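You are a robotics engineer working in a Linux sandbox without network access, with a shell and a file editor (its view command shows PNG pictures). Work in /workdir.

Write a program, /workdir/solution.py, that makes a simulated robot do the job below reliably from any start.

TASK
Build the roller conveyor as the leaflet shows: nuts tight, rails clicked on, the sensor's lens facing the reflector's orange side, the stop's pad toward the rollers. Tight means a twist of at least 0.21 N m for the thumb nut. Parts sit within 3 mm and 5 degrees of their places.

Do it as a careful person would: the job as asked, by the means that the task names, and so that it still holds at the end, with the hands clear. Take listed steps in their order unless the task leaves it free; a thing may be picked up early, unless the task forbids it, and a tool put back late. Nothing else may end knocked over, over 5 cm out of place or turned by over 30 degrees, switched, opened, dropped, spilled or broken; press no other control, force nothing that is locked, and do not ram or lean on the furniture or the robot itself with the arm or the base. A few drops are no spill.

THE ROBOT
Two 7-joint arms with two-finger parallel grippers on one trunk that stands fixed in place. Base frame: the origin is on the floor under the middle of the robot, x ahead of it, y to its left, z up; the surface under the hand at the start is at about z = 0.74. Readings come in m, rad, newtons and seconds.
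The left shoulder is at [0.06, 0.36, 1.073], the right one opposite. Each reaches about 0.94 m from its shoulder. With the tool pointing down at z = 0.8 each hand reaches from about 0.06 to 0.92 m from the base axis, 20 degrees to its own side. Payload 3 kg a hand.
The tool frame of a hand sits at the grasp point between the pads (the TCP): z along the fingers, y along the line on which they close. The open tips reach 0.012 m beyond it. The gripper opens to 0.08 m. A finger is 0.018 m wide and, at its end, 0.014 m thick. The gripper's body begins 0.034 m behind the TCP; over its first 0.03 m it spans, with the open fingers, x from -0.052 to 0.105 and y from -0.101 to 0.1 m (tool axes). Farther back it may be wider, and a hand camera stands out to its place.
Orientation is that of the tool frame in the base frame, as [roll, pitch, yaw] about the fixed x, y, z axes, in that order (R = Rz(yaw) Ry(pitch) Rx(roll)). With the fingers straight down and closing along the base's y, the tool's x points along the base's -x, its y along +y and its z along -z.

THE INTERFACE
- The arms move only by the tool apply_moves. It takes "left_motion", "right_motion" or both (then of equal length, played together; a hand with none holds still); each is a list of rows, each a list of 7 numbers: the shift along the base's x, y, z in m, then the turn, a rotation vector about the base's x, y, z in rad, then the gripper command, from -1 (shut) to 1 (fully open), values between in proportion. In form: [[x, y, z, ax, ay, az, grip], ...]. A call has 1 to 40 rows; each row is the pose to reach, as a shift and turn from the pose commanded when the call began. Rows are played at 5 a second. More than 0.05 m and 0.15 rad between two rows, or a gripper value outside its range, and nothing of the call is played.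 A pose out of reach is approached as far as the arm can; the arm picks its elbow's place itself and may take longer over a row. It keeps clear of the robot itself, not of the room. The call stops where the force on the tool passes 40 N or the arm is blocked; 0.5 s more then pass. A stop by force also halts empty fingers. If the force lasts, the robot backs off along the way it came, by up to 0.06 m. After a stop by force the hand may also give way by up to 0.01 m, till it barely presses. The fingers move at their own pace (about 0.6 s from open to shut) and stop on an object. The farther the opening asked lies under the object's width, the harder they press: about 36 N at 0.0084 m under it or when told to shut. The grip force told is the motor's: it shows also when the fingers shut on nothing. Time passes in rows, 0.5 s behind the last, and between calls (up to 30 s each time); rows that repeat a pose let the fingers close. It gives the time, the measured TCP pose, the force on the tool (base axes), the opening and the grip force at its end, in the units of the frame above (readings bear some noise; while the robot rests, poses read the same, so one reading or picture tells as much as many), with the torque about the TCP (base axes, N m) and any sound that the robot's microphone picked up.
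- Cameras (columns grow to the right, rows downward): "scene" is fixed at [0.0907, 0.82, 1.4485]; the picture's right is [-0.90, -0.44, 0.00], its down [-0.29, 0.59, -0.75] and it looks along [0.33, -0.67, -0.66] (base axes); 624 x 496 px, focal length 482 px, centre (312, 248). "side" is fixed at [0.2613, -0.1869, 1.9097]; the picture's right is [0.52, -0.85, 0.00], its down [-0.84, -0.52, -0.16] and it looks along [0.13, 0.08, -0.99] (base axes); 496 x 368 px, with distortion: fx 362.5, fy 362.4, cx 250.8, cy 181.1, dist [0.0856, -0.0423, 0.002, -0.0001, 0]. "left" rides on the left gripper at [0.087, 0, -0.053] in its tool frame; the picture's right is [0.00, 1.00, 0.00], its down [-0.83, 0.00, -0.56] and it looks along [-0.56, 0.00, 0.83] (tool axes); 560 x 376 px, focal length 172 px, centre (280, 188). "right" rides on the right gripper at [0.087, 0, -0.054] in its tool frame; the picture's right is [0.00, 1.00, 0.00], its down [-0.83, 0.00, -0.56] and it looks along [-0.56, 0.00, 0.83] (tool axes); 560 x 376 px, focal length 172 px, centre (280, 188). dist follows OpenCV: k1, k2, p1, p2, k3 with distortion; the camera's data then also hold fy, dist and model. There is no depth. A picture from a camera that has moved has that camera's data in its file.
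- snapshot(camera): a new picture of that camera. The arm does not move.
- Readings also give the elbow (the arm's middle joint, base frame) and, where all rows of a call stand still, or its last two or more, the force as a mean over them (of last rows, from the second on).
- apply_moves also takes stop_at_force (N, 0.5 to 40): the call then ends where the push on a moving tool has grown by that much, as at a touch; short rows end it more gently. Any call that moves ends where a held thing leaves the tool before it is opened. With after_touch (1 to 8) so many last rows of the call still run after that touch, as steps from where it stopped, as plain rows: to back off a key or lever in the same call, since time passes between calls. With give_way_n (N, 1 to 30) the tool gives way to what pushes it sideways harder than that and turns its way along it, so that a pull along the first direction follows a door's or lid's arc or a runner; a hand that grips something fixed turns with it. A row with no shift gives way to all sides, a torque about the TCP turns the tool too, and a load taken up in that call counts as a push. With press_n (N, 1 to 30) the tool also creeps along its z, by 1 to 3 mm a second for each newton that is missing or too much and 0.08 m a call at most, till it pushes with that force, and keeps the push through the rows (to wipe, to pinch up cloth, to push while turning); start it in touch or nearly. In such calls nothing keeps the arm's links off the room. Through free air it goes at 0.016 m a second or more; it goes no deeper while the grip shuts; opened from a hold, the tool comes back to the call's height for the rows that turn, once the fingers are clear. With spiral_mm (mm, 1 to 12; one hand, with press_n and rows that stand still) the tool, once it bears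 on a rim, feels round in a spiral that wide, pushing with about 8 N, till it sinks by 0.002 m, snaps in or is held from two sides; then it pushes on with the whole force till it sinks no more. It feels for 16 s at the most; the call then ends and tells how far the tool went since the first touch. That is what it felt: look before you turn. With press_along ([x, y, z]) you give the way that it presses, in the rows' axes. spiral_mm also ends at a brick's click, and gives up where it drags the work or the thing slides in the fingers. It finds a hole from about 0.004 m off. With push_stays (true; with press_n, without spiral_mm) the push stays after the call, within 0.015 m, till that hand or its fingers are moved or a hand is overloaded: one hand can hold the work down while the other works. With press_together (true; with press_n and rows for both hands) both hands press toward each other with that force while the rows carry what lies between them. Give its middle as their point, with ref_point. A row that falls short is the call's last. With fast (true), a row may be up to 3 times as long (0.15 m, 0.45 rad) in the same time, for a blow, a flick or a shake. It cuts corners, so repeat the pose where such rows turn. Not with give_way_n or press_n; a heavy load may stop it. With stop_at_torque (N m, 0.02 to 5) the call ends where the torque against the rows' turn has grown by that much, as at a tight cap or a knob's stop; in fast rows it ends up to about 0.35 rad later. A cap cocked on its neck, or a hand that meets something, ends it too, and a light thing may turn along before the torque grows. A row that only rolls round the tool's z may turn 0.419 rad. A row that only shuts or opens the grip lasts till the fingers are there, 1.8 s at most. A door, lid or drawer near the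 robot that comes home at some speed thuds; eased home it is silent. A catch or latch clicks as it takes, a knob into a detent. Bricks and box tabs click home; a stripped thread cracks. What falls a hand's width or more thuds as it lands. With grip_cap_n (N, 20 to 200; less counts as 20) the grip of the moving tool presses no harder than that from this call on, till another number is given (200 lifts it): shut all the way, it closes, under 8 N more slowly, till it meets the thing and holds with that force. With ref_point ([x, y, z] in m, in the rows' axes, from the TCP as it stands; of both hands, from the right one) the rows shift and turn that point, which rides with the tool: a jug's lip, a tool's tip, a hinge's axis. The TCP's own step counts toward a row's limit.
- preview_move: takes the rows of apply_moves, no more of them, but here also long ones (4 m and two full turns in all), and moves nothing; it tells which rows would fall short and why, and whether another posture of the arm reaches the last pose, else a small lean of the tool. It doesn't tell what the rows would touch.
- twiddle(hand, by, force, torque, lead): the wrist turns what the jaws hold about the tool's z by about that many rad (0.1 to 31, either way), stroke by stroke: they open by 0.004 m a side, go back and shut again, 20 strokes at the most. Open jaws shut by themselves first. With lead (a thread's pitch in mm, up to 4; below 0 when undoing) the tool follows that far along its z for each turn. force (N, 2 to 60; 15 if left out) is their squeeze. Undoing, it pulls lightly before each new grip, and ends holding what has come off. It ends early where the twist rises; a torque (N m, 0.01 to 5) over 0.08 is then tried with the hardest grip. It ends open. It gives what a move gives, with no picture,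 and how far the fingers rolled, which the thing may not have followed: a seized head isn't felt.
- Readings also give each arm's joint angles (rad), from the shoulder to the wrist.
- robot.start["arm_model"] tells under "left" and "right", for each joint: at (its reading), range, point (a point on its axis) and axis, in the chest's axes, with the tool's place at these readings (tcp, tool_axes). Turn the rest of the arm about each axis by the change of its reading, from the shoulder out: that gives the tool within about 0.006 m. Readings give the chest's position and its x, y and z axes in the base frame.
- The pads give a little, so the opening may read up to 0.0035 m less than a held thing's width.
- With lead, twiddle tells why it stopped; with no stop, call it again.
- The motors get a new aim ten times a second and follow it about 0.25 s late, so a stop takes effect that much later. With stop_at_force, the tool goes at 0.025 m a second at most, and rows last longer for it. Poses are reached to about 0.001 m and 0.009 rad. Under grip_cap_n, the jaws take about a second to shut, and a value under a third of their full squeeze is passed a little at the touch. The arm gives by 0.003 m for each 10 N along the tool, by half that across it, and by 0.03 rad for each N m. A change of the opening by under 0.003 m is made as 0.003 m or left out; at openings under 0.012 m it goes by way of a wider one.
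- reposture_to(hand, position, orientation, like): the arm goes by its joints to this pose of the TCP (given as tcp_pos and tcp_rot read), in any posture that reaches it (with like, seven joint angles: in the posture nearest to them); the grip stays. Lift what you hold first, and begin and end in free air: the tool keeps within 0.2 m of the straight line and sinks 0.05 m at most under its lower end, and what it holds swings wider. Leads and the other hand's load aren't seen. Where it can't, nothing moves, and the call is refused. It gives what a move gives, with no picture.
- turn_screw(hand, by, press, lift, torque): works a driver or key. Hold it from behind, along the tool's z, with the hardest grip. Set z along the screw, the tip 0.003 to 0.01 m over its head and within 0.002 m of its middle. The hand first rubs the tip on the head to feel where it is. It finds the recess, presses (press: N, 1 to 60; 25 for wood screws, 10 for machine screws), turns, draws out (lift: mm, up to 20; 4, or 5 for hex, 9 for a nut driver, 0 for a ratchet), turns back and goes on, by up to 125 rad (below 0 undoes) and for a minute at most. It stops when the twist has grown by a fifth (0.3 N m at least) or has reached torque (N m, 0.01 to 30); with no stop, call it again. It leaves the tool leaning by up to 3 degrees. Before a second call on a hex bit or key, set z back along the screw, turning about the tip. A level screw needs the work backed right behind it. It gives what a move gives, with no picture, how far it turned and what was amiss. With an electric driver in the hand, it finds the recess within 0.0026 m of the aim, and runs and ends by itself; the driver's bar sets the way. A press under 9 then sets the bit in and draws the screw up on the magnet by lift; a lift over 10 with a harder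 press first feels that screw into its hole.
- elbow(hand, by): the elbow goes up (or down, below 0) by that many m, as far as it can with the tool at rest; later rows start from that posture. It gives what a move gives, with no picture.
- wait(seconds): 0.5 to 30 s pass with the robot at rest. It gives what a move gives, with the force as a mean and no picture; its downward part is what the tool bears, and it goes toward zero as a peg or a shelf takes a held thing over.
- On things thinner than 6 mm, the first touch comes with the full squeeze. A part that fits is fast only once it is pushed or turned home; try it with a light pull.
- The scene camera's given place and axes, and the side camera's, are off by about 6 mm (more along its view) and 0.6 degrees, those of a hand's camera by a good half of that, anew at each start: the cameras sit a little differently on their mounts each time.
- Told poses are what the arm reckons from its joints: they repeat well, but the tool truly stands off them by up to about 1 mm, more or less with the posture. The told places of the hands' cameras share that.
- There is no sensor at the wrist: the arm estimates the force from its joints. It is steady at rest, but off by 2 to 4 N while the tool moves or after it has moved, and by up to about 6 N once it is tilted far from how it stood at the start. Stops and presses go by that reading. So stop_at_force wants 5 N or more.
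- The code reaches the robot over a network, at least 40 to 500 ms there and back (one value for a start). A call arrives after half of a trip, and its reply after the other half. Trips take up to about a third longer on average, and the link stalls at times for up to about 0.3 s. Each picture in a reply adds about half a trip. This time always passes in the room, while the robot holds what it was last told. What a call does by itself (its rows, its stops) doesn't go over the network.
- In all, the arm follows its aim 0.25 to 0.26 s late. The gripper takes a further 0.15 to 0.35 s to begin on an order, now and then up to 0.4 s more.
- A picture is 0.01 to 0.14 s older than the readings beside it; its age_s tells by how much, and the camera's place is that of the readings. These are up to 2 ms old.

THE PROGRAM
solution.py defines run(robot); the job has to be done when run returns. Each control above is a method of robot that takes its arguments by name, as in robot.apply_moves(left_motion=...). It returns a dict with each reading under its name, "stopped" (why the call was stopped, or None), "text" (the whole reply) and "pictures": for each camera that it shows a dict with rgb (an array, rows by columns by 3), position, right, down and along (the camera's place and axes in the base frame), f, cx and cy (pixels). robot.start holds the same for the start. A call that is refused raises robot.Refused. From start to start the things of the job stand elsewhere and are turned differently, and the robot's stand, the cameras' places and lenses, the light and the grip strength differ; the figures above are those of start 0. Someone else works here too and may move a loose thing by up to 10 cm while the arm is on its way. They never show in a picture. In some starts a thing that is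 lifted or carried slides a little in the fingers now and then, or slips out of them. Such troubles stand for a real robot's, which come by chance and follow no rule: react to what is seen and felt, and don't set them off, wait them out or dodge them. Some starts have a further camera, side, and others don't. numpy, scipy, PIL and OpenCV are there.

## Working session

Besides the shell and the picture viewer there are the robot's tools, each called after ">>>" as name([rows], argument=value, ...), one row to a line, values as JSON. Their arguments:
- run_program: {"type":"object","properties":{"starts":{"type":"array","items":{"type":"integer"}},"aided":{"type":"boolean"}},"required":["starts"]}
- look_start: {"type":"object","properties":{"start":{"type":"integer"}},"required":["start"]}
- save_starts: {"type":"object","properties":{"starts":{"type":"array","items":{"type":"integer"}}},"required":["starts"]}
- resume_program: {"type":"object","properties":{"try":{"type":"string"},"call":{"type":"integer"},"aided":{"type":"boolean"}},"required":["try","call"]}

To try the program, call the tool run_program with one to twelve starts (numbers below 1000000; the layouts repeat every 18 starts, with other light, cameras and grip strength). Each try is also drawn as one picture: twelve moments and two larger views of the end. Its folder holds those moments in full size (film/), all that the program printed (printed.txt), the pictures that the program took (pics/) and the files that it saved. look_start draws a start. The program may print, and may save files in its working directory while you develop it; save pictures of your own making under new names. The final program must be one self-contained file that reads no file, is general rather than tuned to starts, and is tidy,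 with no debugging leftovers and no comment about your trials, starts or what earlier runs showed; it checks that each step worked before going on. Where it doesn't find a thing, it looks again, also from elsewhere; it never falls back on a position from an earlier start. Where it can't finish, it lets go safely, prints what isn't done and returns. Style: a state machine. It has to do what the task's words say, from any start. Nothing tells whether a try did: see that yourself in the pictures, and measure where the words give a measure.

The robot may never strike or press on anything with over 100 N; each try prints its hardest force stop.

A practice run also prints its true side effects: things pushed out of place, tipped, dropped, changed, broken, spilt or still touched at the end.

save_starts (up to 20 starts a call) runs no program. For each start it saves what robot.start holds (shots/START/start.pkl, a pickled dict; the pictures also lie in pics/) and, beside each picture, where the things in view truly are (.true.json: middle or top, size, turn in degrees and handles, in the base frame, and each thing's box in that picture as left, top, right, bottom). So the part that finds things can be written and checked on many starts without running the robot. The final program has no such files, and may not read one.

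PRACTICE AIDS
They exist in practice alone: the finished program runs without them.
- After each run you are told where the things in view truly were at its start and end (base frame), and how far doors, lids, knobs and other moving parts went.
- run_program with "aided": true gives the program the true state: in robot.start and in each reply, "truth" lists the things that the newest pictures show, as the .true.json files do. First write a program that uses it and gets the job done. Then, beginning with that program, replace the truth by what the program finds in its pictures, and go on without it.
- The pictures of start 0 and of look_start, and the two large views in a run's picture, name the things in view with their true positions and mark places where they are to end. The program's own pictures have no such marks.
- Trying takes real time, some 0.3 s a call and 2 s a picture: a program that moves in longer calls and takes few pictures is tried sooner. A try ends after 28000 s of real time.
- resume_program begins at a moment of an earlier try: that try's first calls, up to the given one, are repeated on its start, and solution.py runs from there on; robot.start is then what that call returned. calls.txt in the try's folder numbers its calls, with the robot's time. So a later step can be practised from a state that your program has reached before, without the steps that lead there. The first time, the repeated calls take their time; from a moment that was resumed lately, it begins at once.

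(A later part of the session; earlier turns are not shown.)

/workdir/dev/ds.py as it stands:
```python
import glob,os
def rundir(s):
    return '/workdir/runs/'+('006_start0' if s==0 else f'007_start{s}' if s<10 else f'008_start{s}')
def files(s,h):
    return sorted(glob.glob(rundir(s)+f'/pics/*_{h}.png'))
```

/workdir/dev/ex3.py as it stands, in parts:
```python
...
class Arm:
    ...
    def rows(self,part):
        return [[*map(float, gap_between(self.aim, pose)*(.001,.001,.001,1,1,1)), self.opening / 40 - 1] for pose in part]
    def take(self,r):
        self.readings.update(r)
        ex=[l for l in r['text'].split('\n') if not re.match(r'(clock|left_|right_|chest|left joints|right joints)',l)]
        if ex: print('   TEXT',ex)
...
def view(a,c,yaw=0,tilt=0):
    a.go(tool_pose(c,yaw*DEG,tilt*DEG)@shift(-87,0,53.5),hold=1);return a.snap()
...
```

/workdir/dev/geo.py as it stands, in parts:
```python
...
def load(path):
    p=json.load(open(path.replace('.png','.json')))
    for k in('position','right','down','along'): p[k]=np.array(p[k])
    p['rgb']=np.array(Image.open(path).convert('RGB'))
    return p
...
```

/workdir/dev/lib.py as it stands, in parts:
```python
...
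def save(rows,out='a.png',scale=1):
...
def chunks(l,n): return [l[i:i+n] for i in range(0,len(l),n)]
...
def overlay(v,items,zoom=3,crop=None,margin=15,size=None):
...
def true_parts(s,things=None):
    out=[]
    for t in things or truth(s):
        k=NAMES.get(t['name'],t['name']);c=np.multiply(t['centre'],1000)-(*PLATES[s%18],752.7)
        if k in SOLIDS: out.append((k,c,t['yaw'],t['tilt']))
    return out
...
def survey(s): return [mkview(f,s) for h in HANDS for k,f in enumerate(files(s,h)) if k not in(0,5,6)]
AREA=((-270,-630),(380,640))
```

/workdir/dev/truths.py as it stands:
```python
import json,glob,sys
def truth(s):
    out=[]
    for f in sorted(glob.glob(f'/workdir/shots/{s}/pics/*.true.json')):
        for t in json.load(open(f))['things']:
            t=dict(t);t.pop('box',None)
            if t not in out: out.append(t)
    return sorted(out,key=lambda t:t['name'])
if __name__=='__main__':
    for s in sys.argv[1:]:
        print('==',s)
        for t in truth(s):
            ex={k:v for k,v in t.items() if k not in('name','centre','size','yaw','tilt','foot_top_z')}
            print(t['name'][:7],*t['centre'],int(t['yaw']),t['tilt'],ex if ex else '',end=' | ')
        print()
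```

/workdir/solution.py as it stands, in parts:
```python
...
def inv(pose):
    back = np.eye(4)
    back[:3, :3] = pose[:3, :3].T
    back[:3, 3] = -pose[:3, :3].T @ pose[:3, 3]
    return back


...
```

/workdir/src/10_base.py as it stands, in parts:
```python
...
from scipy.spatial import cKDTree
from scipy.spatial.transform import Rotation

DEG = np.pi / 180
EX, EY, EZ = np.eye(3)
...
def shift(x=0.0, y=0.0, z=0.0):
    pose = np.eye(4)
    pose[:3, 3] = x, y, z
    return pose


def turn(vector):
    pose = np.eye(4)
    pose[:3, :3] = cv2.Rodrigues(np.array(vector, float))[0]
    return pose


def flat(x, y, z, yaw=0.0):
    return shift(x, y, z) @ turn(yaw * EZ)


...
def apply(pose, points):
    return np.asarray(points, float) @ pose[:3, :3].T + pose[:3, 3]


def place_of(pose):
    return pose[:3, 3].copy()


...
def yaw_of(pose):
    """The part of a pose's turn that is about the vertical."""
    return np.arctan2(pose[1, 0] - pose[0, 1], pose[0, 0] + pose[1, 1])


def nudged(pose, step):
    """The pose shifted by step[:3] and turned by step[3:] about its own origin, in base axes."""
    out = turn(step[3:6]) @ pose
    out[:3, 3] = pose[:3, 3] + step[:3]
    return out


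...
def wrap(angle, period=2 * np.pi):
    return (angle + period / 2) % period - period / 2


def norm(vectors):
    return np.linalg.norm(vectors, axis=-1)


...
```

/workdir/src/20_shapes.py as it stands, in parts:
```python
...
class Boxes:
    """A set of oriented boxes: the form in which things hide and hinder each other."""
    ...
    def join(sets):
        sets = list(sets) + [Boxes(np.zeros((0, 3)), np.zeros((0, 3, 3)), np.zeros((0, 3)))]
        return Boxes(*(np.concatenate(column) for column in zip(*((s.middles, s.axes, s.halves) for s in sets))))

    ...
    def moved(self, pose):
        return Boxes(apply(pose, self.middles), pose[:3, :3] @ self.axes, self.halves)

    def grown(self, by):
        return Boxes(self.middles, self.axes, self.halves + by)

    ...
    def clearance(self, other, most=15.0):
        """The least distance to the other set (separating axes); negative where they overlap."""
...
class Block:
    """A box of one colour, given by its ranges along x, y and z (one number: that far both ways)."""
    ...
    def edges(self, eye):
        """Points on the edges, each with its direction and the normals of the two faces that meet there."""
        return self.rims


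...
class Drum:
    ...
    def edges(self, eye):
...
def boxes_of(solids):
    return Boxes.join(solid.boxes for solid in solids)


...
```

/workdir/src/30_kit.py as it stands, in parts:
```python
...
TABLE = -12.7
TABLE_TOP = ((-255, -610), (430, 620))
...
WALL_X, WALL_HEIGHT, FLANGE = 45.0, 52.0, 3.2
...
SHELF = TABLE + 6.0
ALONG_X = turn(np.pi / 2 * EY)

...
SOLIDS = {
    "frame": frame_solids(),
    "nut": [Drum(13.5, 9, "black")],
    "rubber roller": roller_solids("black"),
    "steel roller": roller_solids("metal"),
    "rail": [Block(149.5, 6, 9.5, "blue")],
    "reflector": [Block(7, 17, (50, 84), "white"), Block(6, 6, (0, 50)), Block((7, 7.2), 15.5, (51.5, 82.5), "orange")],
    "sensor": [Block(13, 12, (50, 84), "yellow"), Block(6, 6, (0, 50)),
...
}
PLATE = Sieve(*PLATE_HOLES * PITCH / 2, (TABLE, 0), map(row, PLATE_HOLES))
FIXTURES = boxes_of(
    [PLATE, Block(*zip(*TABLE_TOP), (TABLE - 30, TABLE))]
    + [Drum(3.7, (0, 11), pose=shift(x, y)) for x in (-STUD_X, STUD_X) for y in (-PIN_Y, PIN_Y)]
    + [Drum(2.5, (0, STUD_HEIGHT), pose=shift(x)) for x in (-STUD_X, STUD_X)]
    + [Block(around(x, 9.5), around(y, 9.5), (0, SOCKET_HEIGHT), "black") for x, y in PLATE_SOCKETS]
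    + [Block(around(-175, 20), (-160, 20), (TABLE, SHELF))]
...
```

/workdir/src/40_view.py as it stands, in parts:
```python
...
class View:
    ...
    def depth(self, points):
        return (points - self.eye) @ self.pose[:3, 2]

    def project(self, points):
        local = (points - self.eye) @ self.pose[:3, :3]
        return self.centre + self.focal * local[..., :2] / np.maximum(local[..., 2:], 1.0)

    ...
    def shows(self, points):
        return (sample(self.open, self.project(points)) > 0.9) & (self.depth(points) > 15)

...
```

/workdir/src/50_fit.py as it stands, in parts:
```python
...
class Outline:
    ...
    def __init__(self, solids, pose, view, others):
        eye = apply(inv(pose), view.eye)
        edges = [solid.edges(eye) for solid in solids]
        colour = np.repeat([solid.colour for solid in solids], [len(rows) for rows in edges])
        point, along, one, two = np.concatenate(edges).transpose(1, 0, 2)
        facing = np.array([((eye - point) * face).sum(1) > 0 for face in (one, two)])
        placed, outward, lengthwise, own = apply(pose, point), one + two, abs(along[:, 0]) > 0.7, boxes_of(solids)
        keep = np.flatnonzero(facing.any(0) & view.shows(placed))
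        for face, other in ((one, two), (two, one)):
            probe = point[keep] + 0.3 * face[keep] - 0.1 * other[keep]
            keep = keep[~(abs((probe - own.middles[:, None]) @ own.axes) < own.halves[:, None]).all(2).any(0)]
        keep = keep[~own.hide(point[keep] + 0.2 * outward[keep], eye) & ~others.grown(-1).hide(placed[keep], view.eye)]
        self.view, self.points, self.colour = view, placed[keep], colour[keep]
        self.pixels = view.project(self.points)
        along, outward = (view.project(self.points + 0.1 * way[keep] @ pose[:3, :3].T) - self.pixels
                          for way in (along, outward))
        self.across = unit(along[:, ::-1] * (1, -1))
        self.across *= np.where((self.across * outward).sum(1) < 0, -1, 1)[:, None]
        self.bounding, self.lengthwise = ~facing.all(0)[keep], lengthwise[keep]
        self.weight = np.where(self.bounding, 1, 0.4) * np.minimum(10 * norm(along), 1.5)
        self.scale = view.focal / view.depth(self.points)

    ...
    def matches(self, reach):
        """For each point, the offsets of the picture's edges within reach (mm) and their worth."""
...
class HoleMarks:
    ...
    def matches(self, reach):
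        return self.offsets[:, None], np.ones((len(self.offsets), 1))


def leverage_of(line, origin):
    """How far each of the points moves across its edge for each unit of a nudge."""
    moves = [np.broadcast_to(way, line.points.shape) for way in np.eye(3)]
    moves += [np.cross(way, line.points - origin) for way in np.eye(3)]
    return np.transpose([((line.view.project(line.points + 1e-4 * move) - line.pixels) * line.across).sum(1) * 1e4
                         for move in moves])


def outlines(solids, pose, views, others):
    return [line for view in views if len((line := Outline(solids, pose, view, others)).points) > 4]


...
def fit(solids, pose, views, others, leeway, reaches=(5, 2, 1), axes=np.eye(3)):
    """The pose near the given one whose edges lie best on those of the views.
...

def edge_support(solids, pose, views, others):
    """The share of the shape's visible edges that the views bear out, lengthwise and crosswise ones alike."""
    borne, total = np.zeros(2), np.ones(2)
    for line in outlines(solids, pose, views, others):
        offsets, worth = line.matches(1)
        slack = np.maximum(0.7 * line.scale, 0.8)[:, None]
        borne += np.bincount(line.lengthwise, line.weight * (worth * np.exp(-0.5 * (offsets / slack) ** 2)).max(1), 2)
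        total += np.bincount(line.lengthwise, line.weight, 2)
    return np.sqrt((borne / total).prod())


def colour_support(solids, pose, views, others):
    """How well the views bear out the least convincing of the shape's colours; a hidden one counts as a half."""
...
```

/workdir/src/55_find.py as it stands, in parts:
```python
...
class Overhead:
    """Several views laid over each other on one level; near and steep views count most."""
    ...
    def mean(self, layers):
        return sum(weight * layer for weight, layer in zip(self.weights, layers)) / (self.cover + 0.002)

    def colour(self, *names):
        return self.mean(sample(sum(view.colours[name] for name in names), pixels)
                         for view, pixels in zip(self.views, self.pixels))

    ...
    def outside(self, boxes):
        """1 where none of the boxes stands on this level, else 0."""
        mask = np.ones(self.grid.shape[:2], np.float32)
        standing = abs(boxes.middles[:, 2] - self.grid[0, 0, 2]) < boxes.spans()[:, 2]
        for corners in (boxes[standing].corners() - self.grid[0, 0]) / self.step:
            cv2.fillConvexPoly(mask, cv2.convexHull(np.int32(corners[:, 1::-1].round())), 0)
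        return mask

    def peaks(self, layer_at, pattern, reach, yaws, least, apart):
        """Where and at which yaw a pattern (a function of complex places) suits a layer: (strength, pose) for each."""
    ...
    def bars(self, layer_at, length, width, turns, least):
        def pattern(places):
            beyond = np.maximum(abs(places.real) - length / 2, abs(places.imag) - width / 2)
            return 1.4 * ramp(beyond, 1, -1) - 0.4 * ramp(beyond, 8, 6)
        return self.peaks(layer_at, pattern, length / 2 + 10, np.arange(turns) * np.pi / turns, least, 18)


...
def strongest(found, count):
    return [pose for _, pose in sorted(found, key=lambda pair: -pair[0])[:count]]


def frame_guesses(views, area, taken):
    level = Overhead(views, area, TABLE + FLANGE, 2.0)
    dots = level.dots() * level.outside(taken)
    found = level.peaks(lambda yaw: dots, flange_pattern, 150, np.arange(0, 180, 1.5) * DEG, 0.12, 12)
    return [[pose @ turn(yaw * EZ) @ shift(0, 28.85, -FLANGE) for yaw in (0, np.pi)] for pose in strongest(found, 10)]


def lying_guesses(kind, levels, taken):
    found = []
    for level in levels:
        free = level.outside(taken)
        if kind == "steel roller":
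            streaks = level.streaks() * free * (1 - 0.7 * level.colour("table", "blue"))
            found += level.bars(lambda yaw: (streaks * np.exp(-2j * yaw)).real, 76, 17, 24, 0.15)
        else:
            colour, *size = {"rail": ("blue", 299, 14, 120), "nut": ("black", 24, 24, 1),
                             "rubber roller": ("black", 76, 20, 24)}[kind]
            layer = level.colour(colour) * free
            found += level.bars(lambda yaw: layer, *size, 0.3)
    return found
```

```bash
cd /workdir && python3 - <<'EOF'
p='/workdir/src/55_find.py';s=open(p).read()
s=s[:s.index('def frame_guesses')]+'''def frame_guesses(views, area, taken):
    level = Overhead(views, area, TABLE + FLANGE, 2.0)
    dots = level.dots() * level.outside(taken)
    found = level.peaks(lambda yaw: dots, flange_pattern, 150, np.arange(0, 180, 1.5) * DEG, 0.1, 12)
    return [pose @ turn(yaw * EZ) @ shift(0, 28.85, -FLANGE) for pose in strongest(found, 24) for yaw in (0, np.pi)]


def bar_guesses(kind, views, area, taken, heights):
    found = []
    for z in heights:
        level = Overhead(views, area, z, 1.5 if kind == "steel roller" else 2.5)
        free = level.outside(taken)
        if kind == "steel roller":
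            streaks = level.streaks() * free * (1 - 0.7 * level.colour("table", "blue"))
            found += level.bars(lambda yaw: (streaks * np.exp(-2j * yaw)).real, 76, 17, 24, 0.12)
        else:
            layer = level.colour(SOLIDS[kind][0].colour) * free
            length, width, turns = {"rail": (299, 14, 120), "nut": (24, 24, 1), "rubber roller": (76, 20, 24)}[kind]
            found += level.bars(lambda yaw: layer, length, width, turns, 0.3)
    return strongest(found, len(heights) * (24 if kind == "steel roller" else 5))


def post_guesses(kind, views, area, taken):
    """Poses that put the post's head where its colour shows in all views at once."""
    head = SOLIDS[kind][0]
    colours = {solid.colour for solid in SOLIDS[kind]} - {"metal", head.colour}
    grids, layers = [], []
    for z in np.arange(TABLE + 9, 85, 12):
        level = Overhead(views, area, z, 4.0, steepness=1)
        own = level.colour(head.colour)
        agreed = (np.minimum(own + level.colour(*colours), np.minimum(2 * own, 1)) * level.outside(taken.grown(6))) ** 3
        layers.append(cv2.blur(agreed, (4, 4)) - cv2.blur(agreed, (17, 17)))
        grids.append(level.grid)
    layers, grids = ndimage.gaussian_filter(np.array(layers), 0.7), np.array(grids)
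    tops = (layers == ndimage.maximum_filter(layers, (5, 11, 11))) & (layers > max(0.12, 0.5 * layers.max()))
    return [flat(*place, yaw) @ attitude @ shift(*-head.boxes.middles[0])
            for place in strongest(list(zip(layers[tops], grids[tops])), 3)
            for attitude in ATTITUDES[kind] for yaw in np.arange(8) * np.pi / 4]


def guesses(kind, views, area, taken, heights):
    if kind == "frame":
        return frame_guesses(views, area, taken)
    if kind in POSTS:
        return post_guesses(kind, views, area, taken)
    return bar_guesses(kind, views, area, taken, heights)


def covered(views, taken, narrowest):
    """The patches of the table top that something other than the taken boxes covers, as points."""
    level = Overhead(views, TABLE_TOP, TABLE, 3.0)
    mask = np.uint8((level.colour("table") < 0.3) & (level.cover > 0.003)) * np.uint8(level.outside(taken))
    for how, size in ((cv2.MORPH_OPEN, narrowest), (cv2.MORPH_CLOSE, 30)):
        mask = cv2.morphologyEx(mask, how, np.ones((size // 3 | 1,) * 2, np.uint8))
    count, labels = cv2.connectedComponents(mask)
    patches = [level.grid[labels == label] for label in range(1, count)]
    return sorted((patch for patch in patches if len(patch) > 350), key=len, reverse=True)


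def find_leaflet(views):
    """The leaning leaflet as an obstacle: the largest covered patch beyond the plate; or None."""
    patches = covered(views, Block((-400, 135), 700, 50).boxes, 45)
    if not patches or np.ptp(patches[0][:, 1]) < 300:
        return None
    x, y = patches[0][:, :2].T
    columns = np.unique(y[abs(y - np.median(y)) < 130])
    slope, offset = theilslopes([x[y == column].min() for column in columns], columns)[:2]
    foot = y[x - offset - slope * y < 25]
    middle = (foot.min() + foot.max()) / 2
    pose = flat(offset + slope * middle, middle, TABLE, -np.arctan(slope)) @ turn(LEAFLET_LEAN * EY)
    return Block((-2, 120), np.ptp(foot) / 2 + 6, (0, 310)).boxes.moved(pose)


def find_clutter(views, taken):
    """Boxes round whatever else lies on the table."""
    outlines_found = [cv2.minAreaRect(patch[:, :2].copy()) for patch in covered(views, taken, 6)]
    return Boxes.join(Block(size[0] / 2, size[1] / 2, (0, CLUTTER_HEIGHT)).boxes.moved(flat(*middle, TABLE, angle * DEG))
                      for middle, size, angle in outlines_found)
'''
open(p,'w').write(s)
p='/workdir/src/10_base.py';s=open(p).read()
s=s.replace("import Rotation\n","import Rotation\nfrom scipy.stats import theilslopes\n")
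open(p,'w').write(s)
p='/workdir/src/30_kit.py';s=open(p).read()
s=s.replace("ALONG_X =","LEAFLET_LEAN = 30 * DEG\nCLUTTER_HEIGHT = 65.0\nALONG_X =")
s=s.replace("PLATE = Sieve",'''POSTS = ("reflector", "sensor", "stop")
ROLLERS = ("rubber roller", "steel roller")
ATTITUDES = {kind: [np.eye(4)] for kind in SOLIDS} | {
    kind: [np.eye(4), turn(np.pi * EX)] + [ALONG_X @ turn(k * np.pi / 2 * EZ) for k in range(4)] for kind in POSTS}
PLATE = Sieve''')
s=s.replace("[PLATE, Block(*zip(*TABLE_TOP), (TABLE - 30, TABLE))]","[PLATE]")
s+="TABLE_SLAB = Block(*zip(*TABLE_TOP), (TABLE - 30, TABLE)).boxes\n"
open(p,'w').write(s)
EOF
cat > src/60_world.py <<'EOF'


# ---------------------------------------------------------------- what is known of the bench

STOCK = {"frame": 2, "rail": 2, "rubber roller": 2, "sensor": 1, "stop": 1, "reflector": 1, "nut": 2, "steel roller": 6}
LEEWAY = {"frame": (5, 5, 1, 1, 0.5, 3), "rail": (10, 5, 5, 1, 3, 3), "nut": (6, 6, 6, 2, 2, 0.01)} | {
    kind: (10, 8, 6, 0.01, 12, 10) for kind in ROLLERS} | {kind: (8, 8, 8, 12, 12, 20) for kind in POSTS}
CONVINCING = 0.2


class Part:
    def __init__(self, kind, pose):
        self.kind, self.pose = kind, pose

    @property
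    def boxes(self):
        return boxes_of(SOLIDS[self.kind]).moved(self.pose)


def nearest_views(views, place, count):
    showing = [view for view in views if view.shows(place[None])[0]]
    return sorted(showing, key=lambda view: norm((view.eye - place) * (1.5, 1.5, 1)))[:count]


def merit_of(kind, pose, views, others):
    """How convincingly the views show such a part in this pose."""
    solids = SOLIDS[kind]
    return edge_support(solids, pose, views, others) * np.sqrt(colour_support(solids, pose, views, others))


def examine(kind, pose, views, others, reaches):
    views = nearest_views(views, apply(pose, SOLIDS[kind][0].boxes.middles[0]), 5)
    pose = fit(SOLIDS[kind], pose, views, others, LEEWAY[kind], reaches, pose[:3, :3])
    return merit_of(kind, pose, views, others), pose


def rests(kind, pose, others, slack):
    """Whether a part in this pose neither hovers nor sinks into anything."""
    return abs(Part(kind, pose).boxes.clearance(others, most=2 * slack)) < slack


class World:
    def __init__(self):
        self.parts = []
        self.leaflet = self.clutter = Boxes.join([])

    def known(self, *but):
        return Boxes.join([FIXTURES, self.leaflet] + [part.boxes for part in self.parts if part not in but])

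    def missing(self, kind):
        return STOCK[kind] - sum(part.kind == kind for part in self.parts)

    def candidates(self, kind, views, area, heights):
        others = self.known()
        ground = Boxes.join([others, TABLE_SLAB])
        rough = [examine(kind, pose, views, others, (2,) if kind == "frame" else (7, 4, 2))
                 for pose in guesses(kind, views, area, others, heights) if rests(kind, pose, ground, 14)]
        fine = [examine(kind, pose, views, others, (2, 1, 1)) for pose in strongest(rough, 4 + 5 * self.missing(kind))]
        return sorted((pair for pair in fine if rests(kind, pair[1], ground, 3.5)), key=lambda pair: -pair[0])

    def find_missing(self, views, area, heights):
        for kind in filter(self.missing, STOCK):
            for merit, pose in self.candidates(kind, views, area, heights):
                part = Part(kind, pose)
                if merit > CONVINCING and self.missing(kind) and part.boxes.clearance(self.known()) > -3.5:
                    self.parts.append(part)
EOF
cd dev && cat > t5.py <<'EOF'
from lib import *
CENTRE={'frame':(0,-27.5,26),'sensor':(2.5,0,42),'reflector':(0,0,42),'stop':(3,0,35)}
def err(kind,q,T):
    c=apply(q,CENTRE.get(kind,(0,0,0)));return min([norm(c-k[1]) for k in T if k[0]==kind])
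if __name__=='__main__':
  for s in map(int,sys.argv[1:]):
    V=survey(s);t=time.time();T=true_parts(s);w=World();w.leaflet=find_leaflet(V);out=[]
    for kind in STOCK:
        out.append('|'+kind[:3]);extra=[]
        for m,q in w.candidates(kind,V,AREA,(-1,9)):
            p=Part(kind,q)
            if p.boxes.clearance(w.known())<-3.5: continue
            e=err(kind,q,T)
            if w.missing(kind): w.parts.append(p);out.append('%d'%(m*100)+('' if e<1.5 or kind=='rail' and e>25 else '(%.1f)'%e))
            else: out.append('/%d'%(m*100)+('*' if e<5 else ''));break
        if w.missing(kind): out.append('MISSING')
    w.clutter=find_clutter(V,w.known().grown(12))
    print(s,'%.0fs'%(time.time()-t),*out,'clutter',len(w.clutter.halves))
    pickle.dump(([(p.kind,p.pose) for p in w.parts],w.leaflet.__dict__,w.clutter.__dict__),open(f'/tmp/w{s}.pkl','wb'))
EOF
export OMP_NUM_THREADS=1 OPENBLAS_NUM_THREADS=1; python3 t5.py 0 1 2 3 4 5 6 7 8 >/tmp/o1 & python3 t5.py 9 10 11 12 13 14 15 16 17 >/tmp/o2; wait; cat /tmp/o1 /tmp/o2
```

```text
0 20s |fra 58 57 |rai 56 55 |rub 37(1.6) 13(821.8) /6 |sen 24(50.8) |sto MISSING |ref 45 /9 |nut 50 46 /15 |ste 44 42(1.7) 42 39 24 22(130.4) /19 clutter 2
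1 18s |fra 61 56 |rai 70 60 |rub 47 16(768.2) /7 |sen 30 |sto 38 |ref 15(385.1) |nut 52 46 |ste 45 42(2.0) 41 30(3.7) MISSING clutter 2
2 19s |fra 55 54 |rai 67 65 |rub 45 41(2.2) /15 |sen 39 |sto 40 |ref 14(505.4) |nut 50 48 |ste 45 42(1.9) 40 38(2.8) 36 20(195.5) /20 clutter 2
3 19s |fra 57 55 |rai 70 62 |rub 54 44(1.6) /15 |sen 35 |sto 37 |ref 23 /15 |nut 56 48 |ste 44(1.7) 43(1.9) 41 40 38(2.3) 36 /20 clutter 2
4 19s |fra 54 50 /18* |rai 61 57 |rub 41(1.8) 8(579.5) /4 |sen 46 |sto 42 |ref 21 |nut 55 25(1.8) /17 |ste 44 37 36 33(2.8) 26(6.9) 25(5.8) /17 clutter 2
5 20s |fra 61 60 |rai 65 58 |rub 53 51(2.3) /17 |sen 28 /15 |sto 39 |ref 38 /11 |nut 50 MISSING |ste 50 38 36 29(13.0) 24(17.3) MISSING clutter 2
6 18s |fra 59 55 |rai 72 58 |rub 47 43 /11 |sen 48(1.7) |sto 42 |ref 9(389.2) |nut 48 34 /10 |ste 44(1.8) 43(2.9) 39(1.8) 22(8.8) 17(218.4) 17(219.7) clutter 2
7 19s |fra 60 59 |rai 66 65 |rub 12(786.5) 5(757.5) |sen 47 |sto 45 |ref 16(324.2) /11 |nut 51 48 /15 |ste 48 43 41 36 36(2.0) MISSING clutter 2
8 19s |fra 58 57 |rai 63 50 |rub 36 17(919.9) /7 |sen 35 |sto 15(31.6) /7 |ref 11(173.5) /8 |nut 54 53 /15 |ste 40 37 36(2.1) 36 35 MISSING clutter 2
9 18s |fra 56 53 /21 |rai 64 63 |rub 41(1.9) 39(2.4) /8 |sen 29(1.8) |sto 42 |ref MISSING |nut 50 48 /5 |ste 43 39 37(1.8) 37(1.7) 33(2.4) 18(117.3) clutter 2
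10 16s |fra 50 49 |rai 62 53 |rub 41(2.1) 33 /12 |sen 20 |sto 34(1.9) |ref 10(317.8) |nut 54 49 /9 |ste 40 39 39(2.1) 35 MISSING clutter 2
11 20s |fra 52 50 /18* |rai 63 61 |rub 46(1.7) 45 /10 |sen 33 |sto 38 |ref 46(1.7) |nut 51 50 /4 |ste 44 42 41 40 40 MISSING clutter 2
12 19s |fra 58 54 |rai 64 58 |rub 55 14(917.9) /7 |sen 36 |sto 36 |ref 22 |nut 52 51 /16 |ste 43 41 40 40 39 33 /18 clutter 2
13 21s |fra 56 55 |rai 67 65 |rub 41 38 /13 |sen 38 |sto 24(6.1) |ref 48 |nut 56 53 /14 |ste 41(2.2) 41(1.8) 41(2.2) 41 31(2.4) MISSING clutter 2
14 17s |fra 50 47 |rai 70 59 |rub 47 37 /14 |sen 39 |sto 37(1.9) |ref 31 |nut 49 45 |ste 45(2.1) 41(1.6) 38 36(1.6) 34(2.6) 31(2.9) clutter 2
15 17s |fra 57 51 |rai 68 64 |rub 44 13(865.6) /7 |sen 39 |sto 14(13.2) |ref 17 /13 |nut 62 52 |ste 46 39 34(1.7) 32 31 25(240.8) /21 clutter 2
16 17s |fra 56(1.6) 53(1.6) |rai 72 66 |rub 47 46(1.6) /13 |sen 32 |sto 43 |ref 10(535.5) |nut 60 48 |ste 40 37 28(4.5) 21(11.7) 20(52.4) 19(20.0) /18 clutter 2
17 17s |fra 56 54 |rai 65 61 |rub 45(1.8) 12(917.6) /6 |sen 41 |sto 41(2.5) |ref 11(235.2) |nut 58 37 /18 |ste 41 40(3.1) 38(1.8) 35(1.6) 20(163.1) MISSING clutter 2
```

```bash
cd /workdir && python3 - <<'EOF'
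p='/workdir/src/60_world.py';s=open(p).read()
s=s.replace('''    return abs(Part(kind, pose).boxes.clearance(others, most=2 * slack)) < slack''','''    part = Part(kind, pose)
    return part.body.clearance(others) > -slack and part.boxes.clearance(others) < slack''')
s=s.replace('''        return boxes_of(SOLIDS[self.kind]).moved(self.pose)
''','''        return boxes_of(SOLIDS[self.kind]).moved(self.pose)

    @property
    def body(self):
        """The main solid, without what may be stuck into other things."""
        return SOLIDS[self.kind][0].boxes.moved(self.pose)
''').replace("part.boxes.clearance(self.known()) > -3.5","part.body.clearance(self.known()) > -3.5")
open(p,'w').write(s)
EOF
cd dev; sed -i 's/p.boxes.clearance(w.known())/p.body.clearance(w.known())/' t5.py; sed -i 's/^AREA=.*/AREA=TABLE_TOP/' lib.py
sed -i '1i import os;os.environ["OPENBLAS_NUM_THREADS"]="1"' lib.py
cat > all.sh <<'EOF'
f=$1; shift
python3 $f 0 1 2 3 4 5 6 7 8 >/tmp/o1 2>&1 & python3 $f 9 10 11 12 13 14 15 16 17 >/tmp/o2 2>&1; wait; cat /tmp/o1 /tmp/o2
EOF
sh all.sh t5.py | sed 's/|fra.*|rub/|rub/'
```

```text
0 22s |rub 37(1.6) 25 /8 |sen 24(50.8) |sto 12(19.6) |ref 45 /12 |nut 56 46 |ste 44 42 42(1.7) 36 24 22(130.4) /19 clutter 2
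1 20s |rub 47 47(1.5) /16 |sen 30 |sto 38 |ref 15(382.4) /12 |nut 52 46 /4 |ste 45 42(2.1) 41 38 30(3.7) 21(102.8) /19 clutter 2
2 18s |rub 45 41(2.2) /4 |sen 39 /0 |sto 40 |ref 14(505.1) |nut 50 48 /6 |ste 45 42(1.9) 40 38(2.8) 36 20(40.8) clutter 2
3 17s |rub 54 44(1.6) /13 |sen 36 |sto 37 |ref 23 /15 |nut 56 48 /5 |ste 43(1.8) 43(1.7) 41 40 38(2.2) 36 /19 clutter 2
4 19s |rub 45 41(1.8) /4 |sen 46 |sto 42 |ref 21 /9 |nut 55 25(1.8) /3 |ste 44 37 36 34(2.8) 26(6.8) 26(6.0) /17 clutter 2
5 18s |rub 53 51(2.3) /9 |sen 28 /20 |sto 39 |ref 39 /18 |nut 50 24 /8 |ste 51 50 49 37 36 26(5.8) /11 clutter 2
6 17s |rub 47 43 /6 |sen 48(1.7) |sto 42 |ref 8(387.0) |nut 48 34 |ste 44(1.9) 43(3.0) 40(1.8) 35(3.9) 22(8.8) 22(214.7) /17 clutter 2
7 18s |rub 50(1.7) 46(2.4) /12 |sen 47 |sto 42 |ref 15(211.7) |nut 51 48 |ste 48 43 41 38 36 24(439.2) clutter 2
8 19s |rub 44(1.8) 36 /6 |sen 35 |sto 41 |ref 11(180.8) |nut 54 53 /2 |ste 40 37 36(2.1) 35 32(1.6) 16(166.4) clutter 2
9 18s |rub 41(1.9) 39(2.4) /8 |sen 29(1.8) |sto 42 |ref MISSING |nut 50 48 /6 |ste 50 43 39 37(1.8) 37(1.7) 33(2.5) /20 clutter 2
10 18s |rub 41(2.1) 33 /18 |sen 20 |sto 34(1.8) |ref 14(320.4) |nut 54 49 /8 |ste 39 39 39(2.1) 38 35 23(294.3) clutter 2
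11 20s |rub 46(1.7) 45 /8 |sen 33 |sto 38 |ref 46(1.7) /10 |nut 51 50 |ste 47(2.0) 44 42 41 40 40 /16 clutter 2
12 18s |rub 55 44 /13 |sen 36 |sto 36 |ref 21 /11 |nut 52 51 /10 |ste 43 41 40 40 39 33 /17 clutter 2
13 19s |rub 41 38 /10 |sen 38 |sto 24(6.1) |ref 48 |nut 56 53 |ste 44 41(2.2) 41(2.1) 41(1.8) 41 31(2.4) /25 clutter 2
14 17s |rub 47 37 /14 |sen 39 |sto 37(1.9) |ref 31 |nut 49 45 |ste 45(2.2) 41(1.5) 40 38 36(1.6) 17(134.5) clutter 2
15 18s |rub 49 44 /6 |sen 39 |sto 14(31.9) |ref 17 /13 |nut 62 52 /7 |ste 50 46 39 34(1.8) 32 29 /23 clutter 2
16 17s |rub 47 46(1.6) /7 |sen 32 |sto 43 |ref 24(248.3) /16 |nut 60 48 |ste 40 37 30 22(51.3) 21(11.7) 18(255.1) /17 clutter 2
17 18s |rub 45(1.8) 42 /9 |sen 41 |sto 41(1.8) |ref 13(581.0) |nut 58 37 |ste 45(1.8) 41 40(3.1) 38(1.8) 35(1.6) 31(3.4) /23 clutter 2
```

```bash
cd /workdir/dev && cat > t6.py <<'EOF'
from lib import *
from t5 import CENTRE
kind=sys.argv[1];rows=[]
for s in range(18):
    P=pickle.load(open(f'/tmp/w{s}.pkl','rb'))[0];V=None
    for k,c,yaw,tilt in true_parts(s):
        if not k.startswith(tuple(kind.split(','))): continue
        L=[(norm(apply(q,CENTRE.get(k,(0,0,0)))-c),q) for kk,q in P if kk==k]
        e,q=min(L,key=lambda a:a[0]) if L else (999,None)
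        if e>float(sys.argv[2]):
            V=V or survey(s);ims=[]
            for v in nearest_views(V,c,3):
                u=v.project(c);r=60*v.focal/v.depth(c);l,t=np.clip(u-r,0,(560-2*r,376-2*r)).astype(int)
                im=overlay(v,[(SOLIDS[k],q)] if e<60 else [],crop=(l,t,int(l+2*r),int(t+2*r)),size=210)
                cv2.putText(im,'%d %.0f'%(s,e),(2,12),0,.45,(0,255,255));ims.append(im)
            rows.append(ims)
save([sum(r,[]) for r in chunks(rows,3)])
EOF
python3 t6.py steel 3.3
```

```text
(no output)
```

View /workdir/v/a.png

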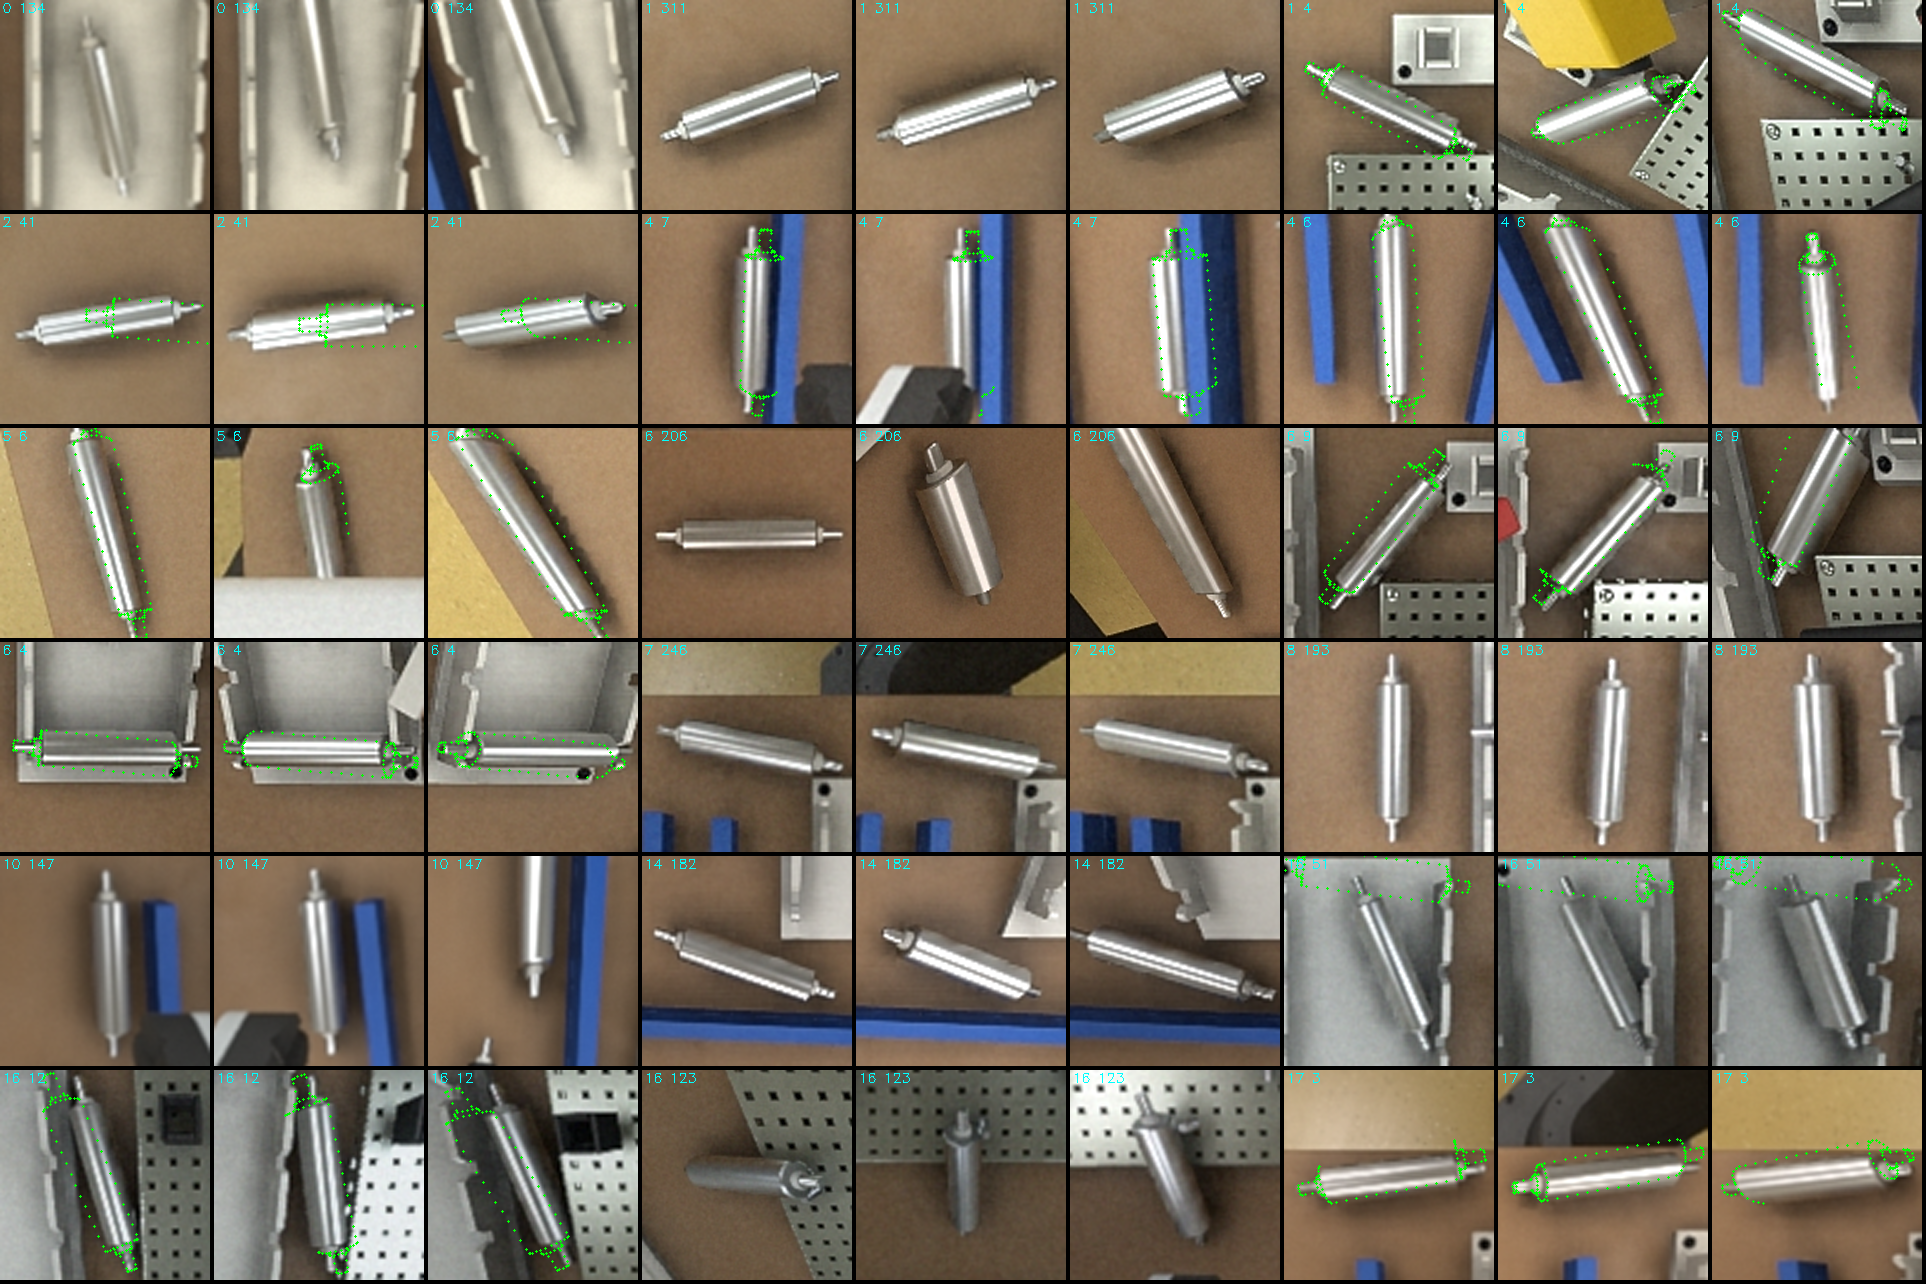

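```bash
cd /workdir && python3 - <<'EOF'
p='/workdir/src/50_fit.py';s=open(p).read()
s=s.replace('''def edge_support(''','''def hunt(solids, pose, views, others, leeway):
    """Like fit, but rough and over a wider range: an evolutionary search that is not misled by the nearest edge."""
    lines = outlines(solids, pose, views, others)
    if not lines:
        return pose
    reach, fields = 20, []
    for line in lines:
        offsets, worth = line.matches(2.5 * max(leeway[:3]))
        field = np.zeros((len(offsets), 4 * reach + 1), np.float32)
        rows, columns = np.nonzero(worth * (abs(offsets) < reach - 2))
        field[rows, np.int32((2 * (offsets[rows, columns] + reach)).round())] = worth[rows, columns]
        fields.append(np.max([np.roll(field, k, 1) * np.exp(-k * k / 7) for k in range(-3, 4)], 0))
    field = np.concatenate(fields)
    leverage = np.float32(np.concatenate([leverage_of(line, place_of(pose)) for line in lines]))
    weights = np.float32(np.concatenate([np.eye(3)[line.group] * line.weight[:, None] for line in lines]))
    spread_by = (np.array(leeway) * (1, 1, 1, DEG, DEG, DEG))[:, None] * np.kron(np.eye(2), pose[:3, :3].T)
    chance, kept = np.random.default_rng(0), np.zeros((1, 6))
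    for size in (0.7, 0.5, 0.35, 0.2, 0.1):
        changes = chance.normal(0, size, (500, 6)) * (chance.random((500, 6)) < 0.6)
        trials = np.r_[kept, chance.choice(kept, 500) + changes]
        columns = np.clip(np.float32(2 * trials @ spread_by) @ leverage.T + 2 * reach + 0.5, 0, 4 * reach)
        support = field.take(np.int32(columns) + np.arange(0, field.size, field.shape[1])) @ weights + 0.4
        kept = trials[np.argsort(0.02 * (trials ** 2).sum(1) - np.log(support).mean(1))[:16]]
    return nudged(pose, kept[0] @ spread_by)


def edge_support(''')
s=s.replace("borne, total = np.zeros(2), np.ones(2)","borne, total = np.full(3, 0.4), np.full(3, 2.0)").replace("np.bincount(line.lengthwise","np.bincount(line.group").replace(".max(1), 2)",".max(1), 3)").replace("line.weight, 2)","line.weight, 3)")
s=s.replace("return np.sqrt((borne / total).prod())","return np.exp(np.average(np.log(borne / total), weights=np.minimum(total - 1.9, 10)))")
s=s.replace("self.bounding, self.lengthwise = ~facing.all(0)[keep], lengthwise[keep]","self.bounding, self.group = ~facing.all(0)[keep], group[keep]")
s=s.replace('''        placed, outward, lengthwise, own = apply(pose, point), one + two, abs(along[:, 0]) > 0.7, boxes_of(solids)
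''','''        group = (abs(along[:, 0]) > 0.7) * np.where(np.arange(len(point)) < len(edges[0]), 1, 2)
        placed, outward, own = apply(pose, point), one + two, boxes_of(solids)
''')
open(p,'w').write(s)
p='/workdir/src/60_world.py';s=open(p).read()
i=s.index('def examine');j=s.index('def rests')
s=s[:i]+'''def examine(kind, pose, views, others, doubt):
    """The merit and pose of the best match near a guess; doubt scales how far off the guess may be."""
    views = nearest_views(views, apply(pose, SOLIDS[kind][0].boxes.middles[0]), 5)
    leeway = np.multiply(LEEWAY[kind], doubt)
    if kind != "frame":
        pose = hunt(SOLIDS[kind], pose, views, others, leeway)
    pose = fit(SOLIDS[kind], pose, views, others, leeway / 2, (2, 1) if kind == "frame" else (1,), pose[:3, :3])
    return merit_of(kind, pose, views, others), pose


'''+s[j:]
s=s.replace('''(2,) if kind == "frame" else (7, 4, 2))''','1.0)').replace("others, (2, 1, 1))","others, 0.5)")
s=s.replace('''"rail": (10, 5, 5, 1, 3, 3), "nut": (6, 6, 6, 2, 2, 0.01)''','''"rail": (6, 3, 4, 1, 1.5, 1.5), "nut": (4, 4, 4, 2, 2, 0.01)''').replace("(10, 8, 6, 0.01, 12, 10)","(6, 4, 4, 0.01, 9, 6)").replace("(8, 8, 8, 12, 12, 20)","(5, 5, 5, 12, 12, 16)")
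open(p,'w').write(s)
EOF
cd dev; sh all.sh t5.py | sed 's/|fra.*|rub/|rub/'
```

```text
0 22s |rub 39(1.6) 27(1.5) /7 |sen 17(18.7) /14 |sto 12(12.5) |ref 40 /10 |nut 53 45 /6 |ste 45(1.6) 45 43 40 27(208.7) 27 /25 clutter 2
1 20s |rub 49 46(1.6) /2 |sen 26 |sto 27(2.6) |ref MISSING |nut 52 46 /3 |ste 44(1.6) 43 42(2.1) 39 37(1.6) 33(6.3) /25 clutter 2
2 18s |rub 46 45(2.1) /12 |sen 38 /14 |sto 28 |ref 18(472.4) /11 |nut 49 48 /6 |ste 45 42(1.9) 41 40(2.8) 36 24(24.4) /22 clutter 2
3 17s |rub 57 46 /9 |sen 31 |sto 18(10.5) |ref 22 /17 |nut 55 48 /10 |ste 44(1.7) 43 40(2.0) 40(1.7) 35(3.4) 23(221.0) /21 clutter 2
4 17s |rub 46 42(1.9) /6 |sen 42 |sto 7(13.4) |ref 12 /11 |nut 54 28 /4 |ste 46 41 34(6.4) 33(2.7) 31(6.6) 31(6.5) /24 clutter 2
5 17s |rub 54 51(2.3) /14 |sen 25 /16 |sto 15(14.3) |ref 32 /19 |nut 49 24 /10 |ste 52 48 48 36 36(2.2) 33(3.9) /24 clutter 2
6 17s |rub 49 44 /7 |sen 45(1.7) |sto 26(3.9) |ref 11(399.9) |nut 48 34 |ste 45(1.9) 43(2.3) 41(3.5) 36(2.1) 26(138.0) 23(158.2) /21 clutter 2
7 18s |rub 45(1.7) 43(2.4) /9 |sen 39 |sto 25(2.3) |ref 18(323.4) /13 |nut 51 46 |ste 48 43 43(1.6) 36 36(4.5) 22(175.7) clutter 2
8 18s |rub 43(2.2) 36 /8 |sen 32 |sto 32 |ref 10(209.5) /8 |nut 53 52 /2 |ste 40 39(2.3) 39 37 36 24(184.2) /22 clutter 2
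9 19s |rub 46 41(1.9) /6 |sen 27 |sto 16(4.9) |ref 14(243.9) |nut 49 48 /8 |ste 49 44 40(1.8) 39(1.8) 32(3.2) 20(121.8) clutter 2
10 18s |rub 43 34 /18 |sen 24 |sto 12(32.4) |ref MISSING |nut 54 48 /10 |ste 41 40 40(2.8) 37 36 24(8.7) /18 clutter 2
11 19s |rub 45(1.7) 45 /9 |sen 29 |sto 31(2.1) |ref 43(1.7) /14 |nut 51 50 |ste 48 47 42 42 41 37 /23 clutter 2
12 18s |rub 58 44(1.8) /15 |sen 34 |sto 29 |ref 19 /13 |nut 51 50 /12 |ste 45 45 42 41 40 35 /22 clutter 2
13 16s |rub 44 42 /9 |sen 35 |sto 25(6.1) |ref 45 /11 |nut 56 52 |ste 43(1.8) 42(2.2) 41 40 40(2.1) 31(2.4) /26 clutter 2
14 15s |rub 49 41 /10 |sen 36 |sto 33(1.7) |ref 26 |nut 49 44 /9 |ste 45(2.1) 43(1.7) 43 37(1.5) 34(2.7) 24(77.5) /22 clutter 2
15 18s |rub 46 46 |sen 38 |sto 9(36.2) |ref 10 /10 |nut 61 52 /6 |ste 48 47 39 34(2.1) 32(1.6) 27(248.2) /20 clutter 2
16 17s |rub 47(1.6) 46 /8 |sen 29 |sto 35 |ref 24(248.5) /19 |nut 59 48 |ste 38 38 30(2.0) 27(3.6) 24(11.7) 20(61.1) /19 clutter 2
17 17s |rub 46(1.8) 43 /7 |sen 32 |sto 10(24.0) |ref 24(596.4) /14 |nut 57 37 /5 |ste 44 40(3.0) 40(1.7) 40(2.0) 37(1.7) 32(3.4) /26 clutter 2
```

```bash
cd /workdir/dev && cat > t7.py <<'EOF'
from lib import *
def loadworld(s):
    P,l,c=pickle.load(open(f'/tmp/w{s}.pkl','rb'));w=World();w.parts=[Part(*p) for p in P];w.leaflet=Boxes(**l);w.clutter=Boxes(**c);return w
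if __name__=='__main__':
 for s in map(int,sys.argv[1:]):
    V=survey(s);w=loadworld(s);k='steel roller';w.parts=[p for p in w.parts if p.kind in('rail','frame','rubber roller','nut')];O=w.known()
    G=guesses(k,V,AREA,O,(-1,9))
    for kk,c,yaw,tilt in true_parts(s):
        if kk!=k: continue
        T=flat(*c,(yaw+90)*DEG);W=nearest_views(V,c,5)
        q=fit(SOLIDS[k],T,W,O,(1,1,1,.01,1,1),(1,),T[:3,:3]);m0=merit_of(k,q,W,O)
        i=np.argmin([norm(g[:3,3]-c) for g in G]);m,r=examine(k,G[i],V,O,1);m,r=examine(k,r,V,O,.5)
        d=lambda r:np.r_[apply(inv(T),r[:3,3]),np.arcsin(r[2,0])/DEG,wrap(yaw_of(r)-yaw_of(T),np.pi)/DEG].round(0).astype(int)
        if norm(r[:3,3]-c)>3: print(s,c.round(),'true %.2f'%m0,'seed',i,d(G[i]),'-> %.2f'%m,d(r))
EOF
sh all.sh t7.py
```

```text
0 [ -75. -293.    3.] true 0.34 seed 7 [5 0 6 0 2] -> 0.23 [ 4  4  8  2 -1]
1 [-206. -279.    3.] true 0.27 seed 6 [-3  0 -4  0  3] -> 0.37 [ 0  3 -3  4  5]
1 [-142. -160.   -3.] true 0.39 seed 9 [ 2 -2  2  0 -5] -> 0.34 [-2 -6  1 -3  0]
2 [-148. -283.    3.] true 0.41 seed 8 [ 0 -2 -4  0  0] -> 0.33 [ 0 -1 -3  0  1]
2 [  19. -516.   -3.] true 0.32 seed 0 [ 1  0  2  0 -1] -> 0.34 [ 2  1 -2  1  0]
3 [-137. -192.    5.] true 0.27 seed 4 [-2  1  4  0 -2] -> 0.38 [ 0  2 -3  9 -2]
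3 [-207. -413.   -3.] true 0.34 seed 1 [2 0 2 0 0] -> 0.35 [ 1 -3 -1  1 -3]
4 [ -84. -411.   -3.] true 0.35 seed 3 [3 0 2 0 0] -> 0.32 [ 0  6  2  1 -1]
4 [  48. -457.   -3.] true 0.36 seed 0 [-1  0  2  0  3] -> 0.32 [-2  5  3  0  0]
5 [   1. -309.    3.] true 0.39 seed 12 [ 3  2 -4  0  5] -> 0.35 [ 0  0 -4 -3  2]
5 [ 169. -231.   -3.] true 0.36 seed 4 [-6  0  2  0 -2] -> 0.33 [-2 -1  3 -1  3]
6 [-141. -191.   -3.] true 0.39 seed 1 [ 2 -1  2  0  2] -> 0.38 [ 1 -3 -3 -3  4]
6 [ 100. -288.    7.] true 0.43 seed 6 [ 4 -4  2  0  0] -> 0.42 [2 1 3 3 1]
7 [-220. -375.   -3.] true 0.33 seed 3 [ 3  0  2  0 -4] -> 0.36 [ 3 -2  3 -1 -3]
8 [-129. -386.   -3.] true 0.29 seed 0 [-3 -1  2  0  1] -> 0.32 [-1  0 -3 -1  0]
9 [  18. -541.   -3.] true 0.33 seed 0 [1 0 2 0 2] -> 0.33 [ 0 -3  2  0 -3]
10 [ -94. -418.   -3.] true 0.33 seed 0 [ 4  1  2  0 -3] -> 0.25 [-3  6  6 -7  1]
13 [   8. -299.    3.] true 0.41 seed 2 [-3 -1 -4  0 -6] -> 0.38 [ 0 -3 -3  4 -4]
14 [  74. -163.   10.] true 0.39 seed 1 [-4  1 -1  0  3] -> 0.33 [-2  2 -4  3  2]
15 [ -66. -526.   -3.] true 0.32 seed 1 [-3  0  2  0  1] -> 0.29 [ 0 -4 -3 -1 -1]
16 [-144. -271.    3.] true 0.39 seed 7 [ 1  3 -4  0 -1] -> 0.39 [ 0  1 -4 -1 -1]
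16 [120. -11.   8.] true 0.16 seed 12 [5 0 1 0 4] -> 0.27 [  3  -1  -2 -12  -3]
17 [-234. -386.   -3.] true 0.30 seed 2 [2 0 2 0 2] -> 0.33 [1 3 0 1 4]
```

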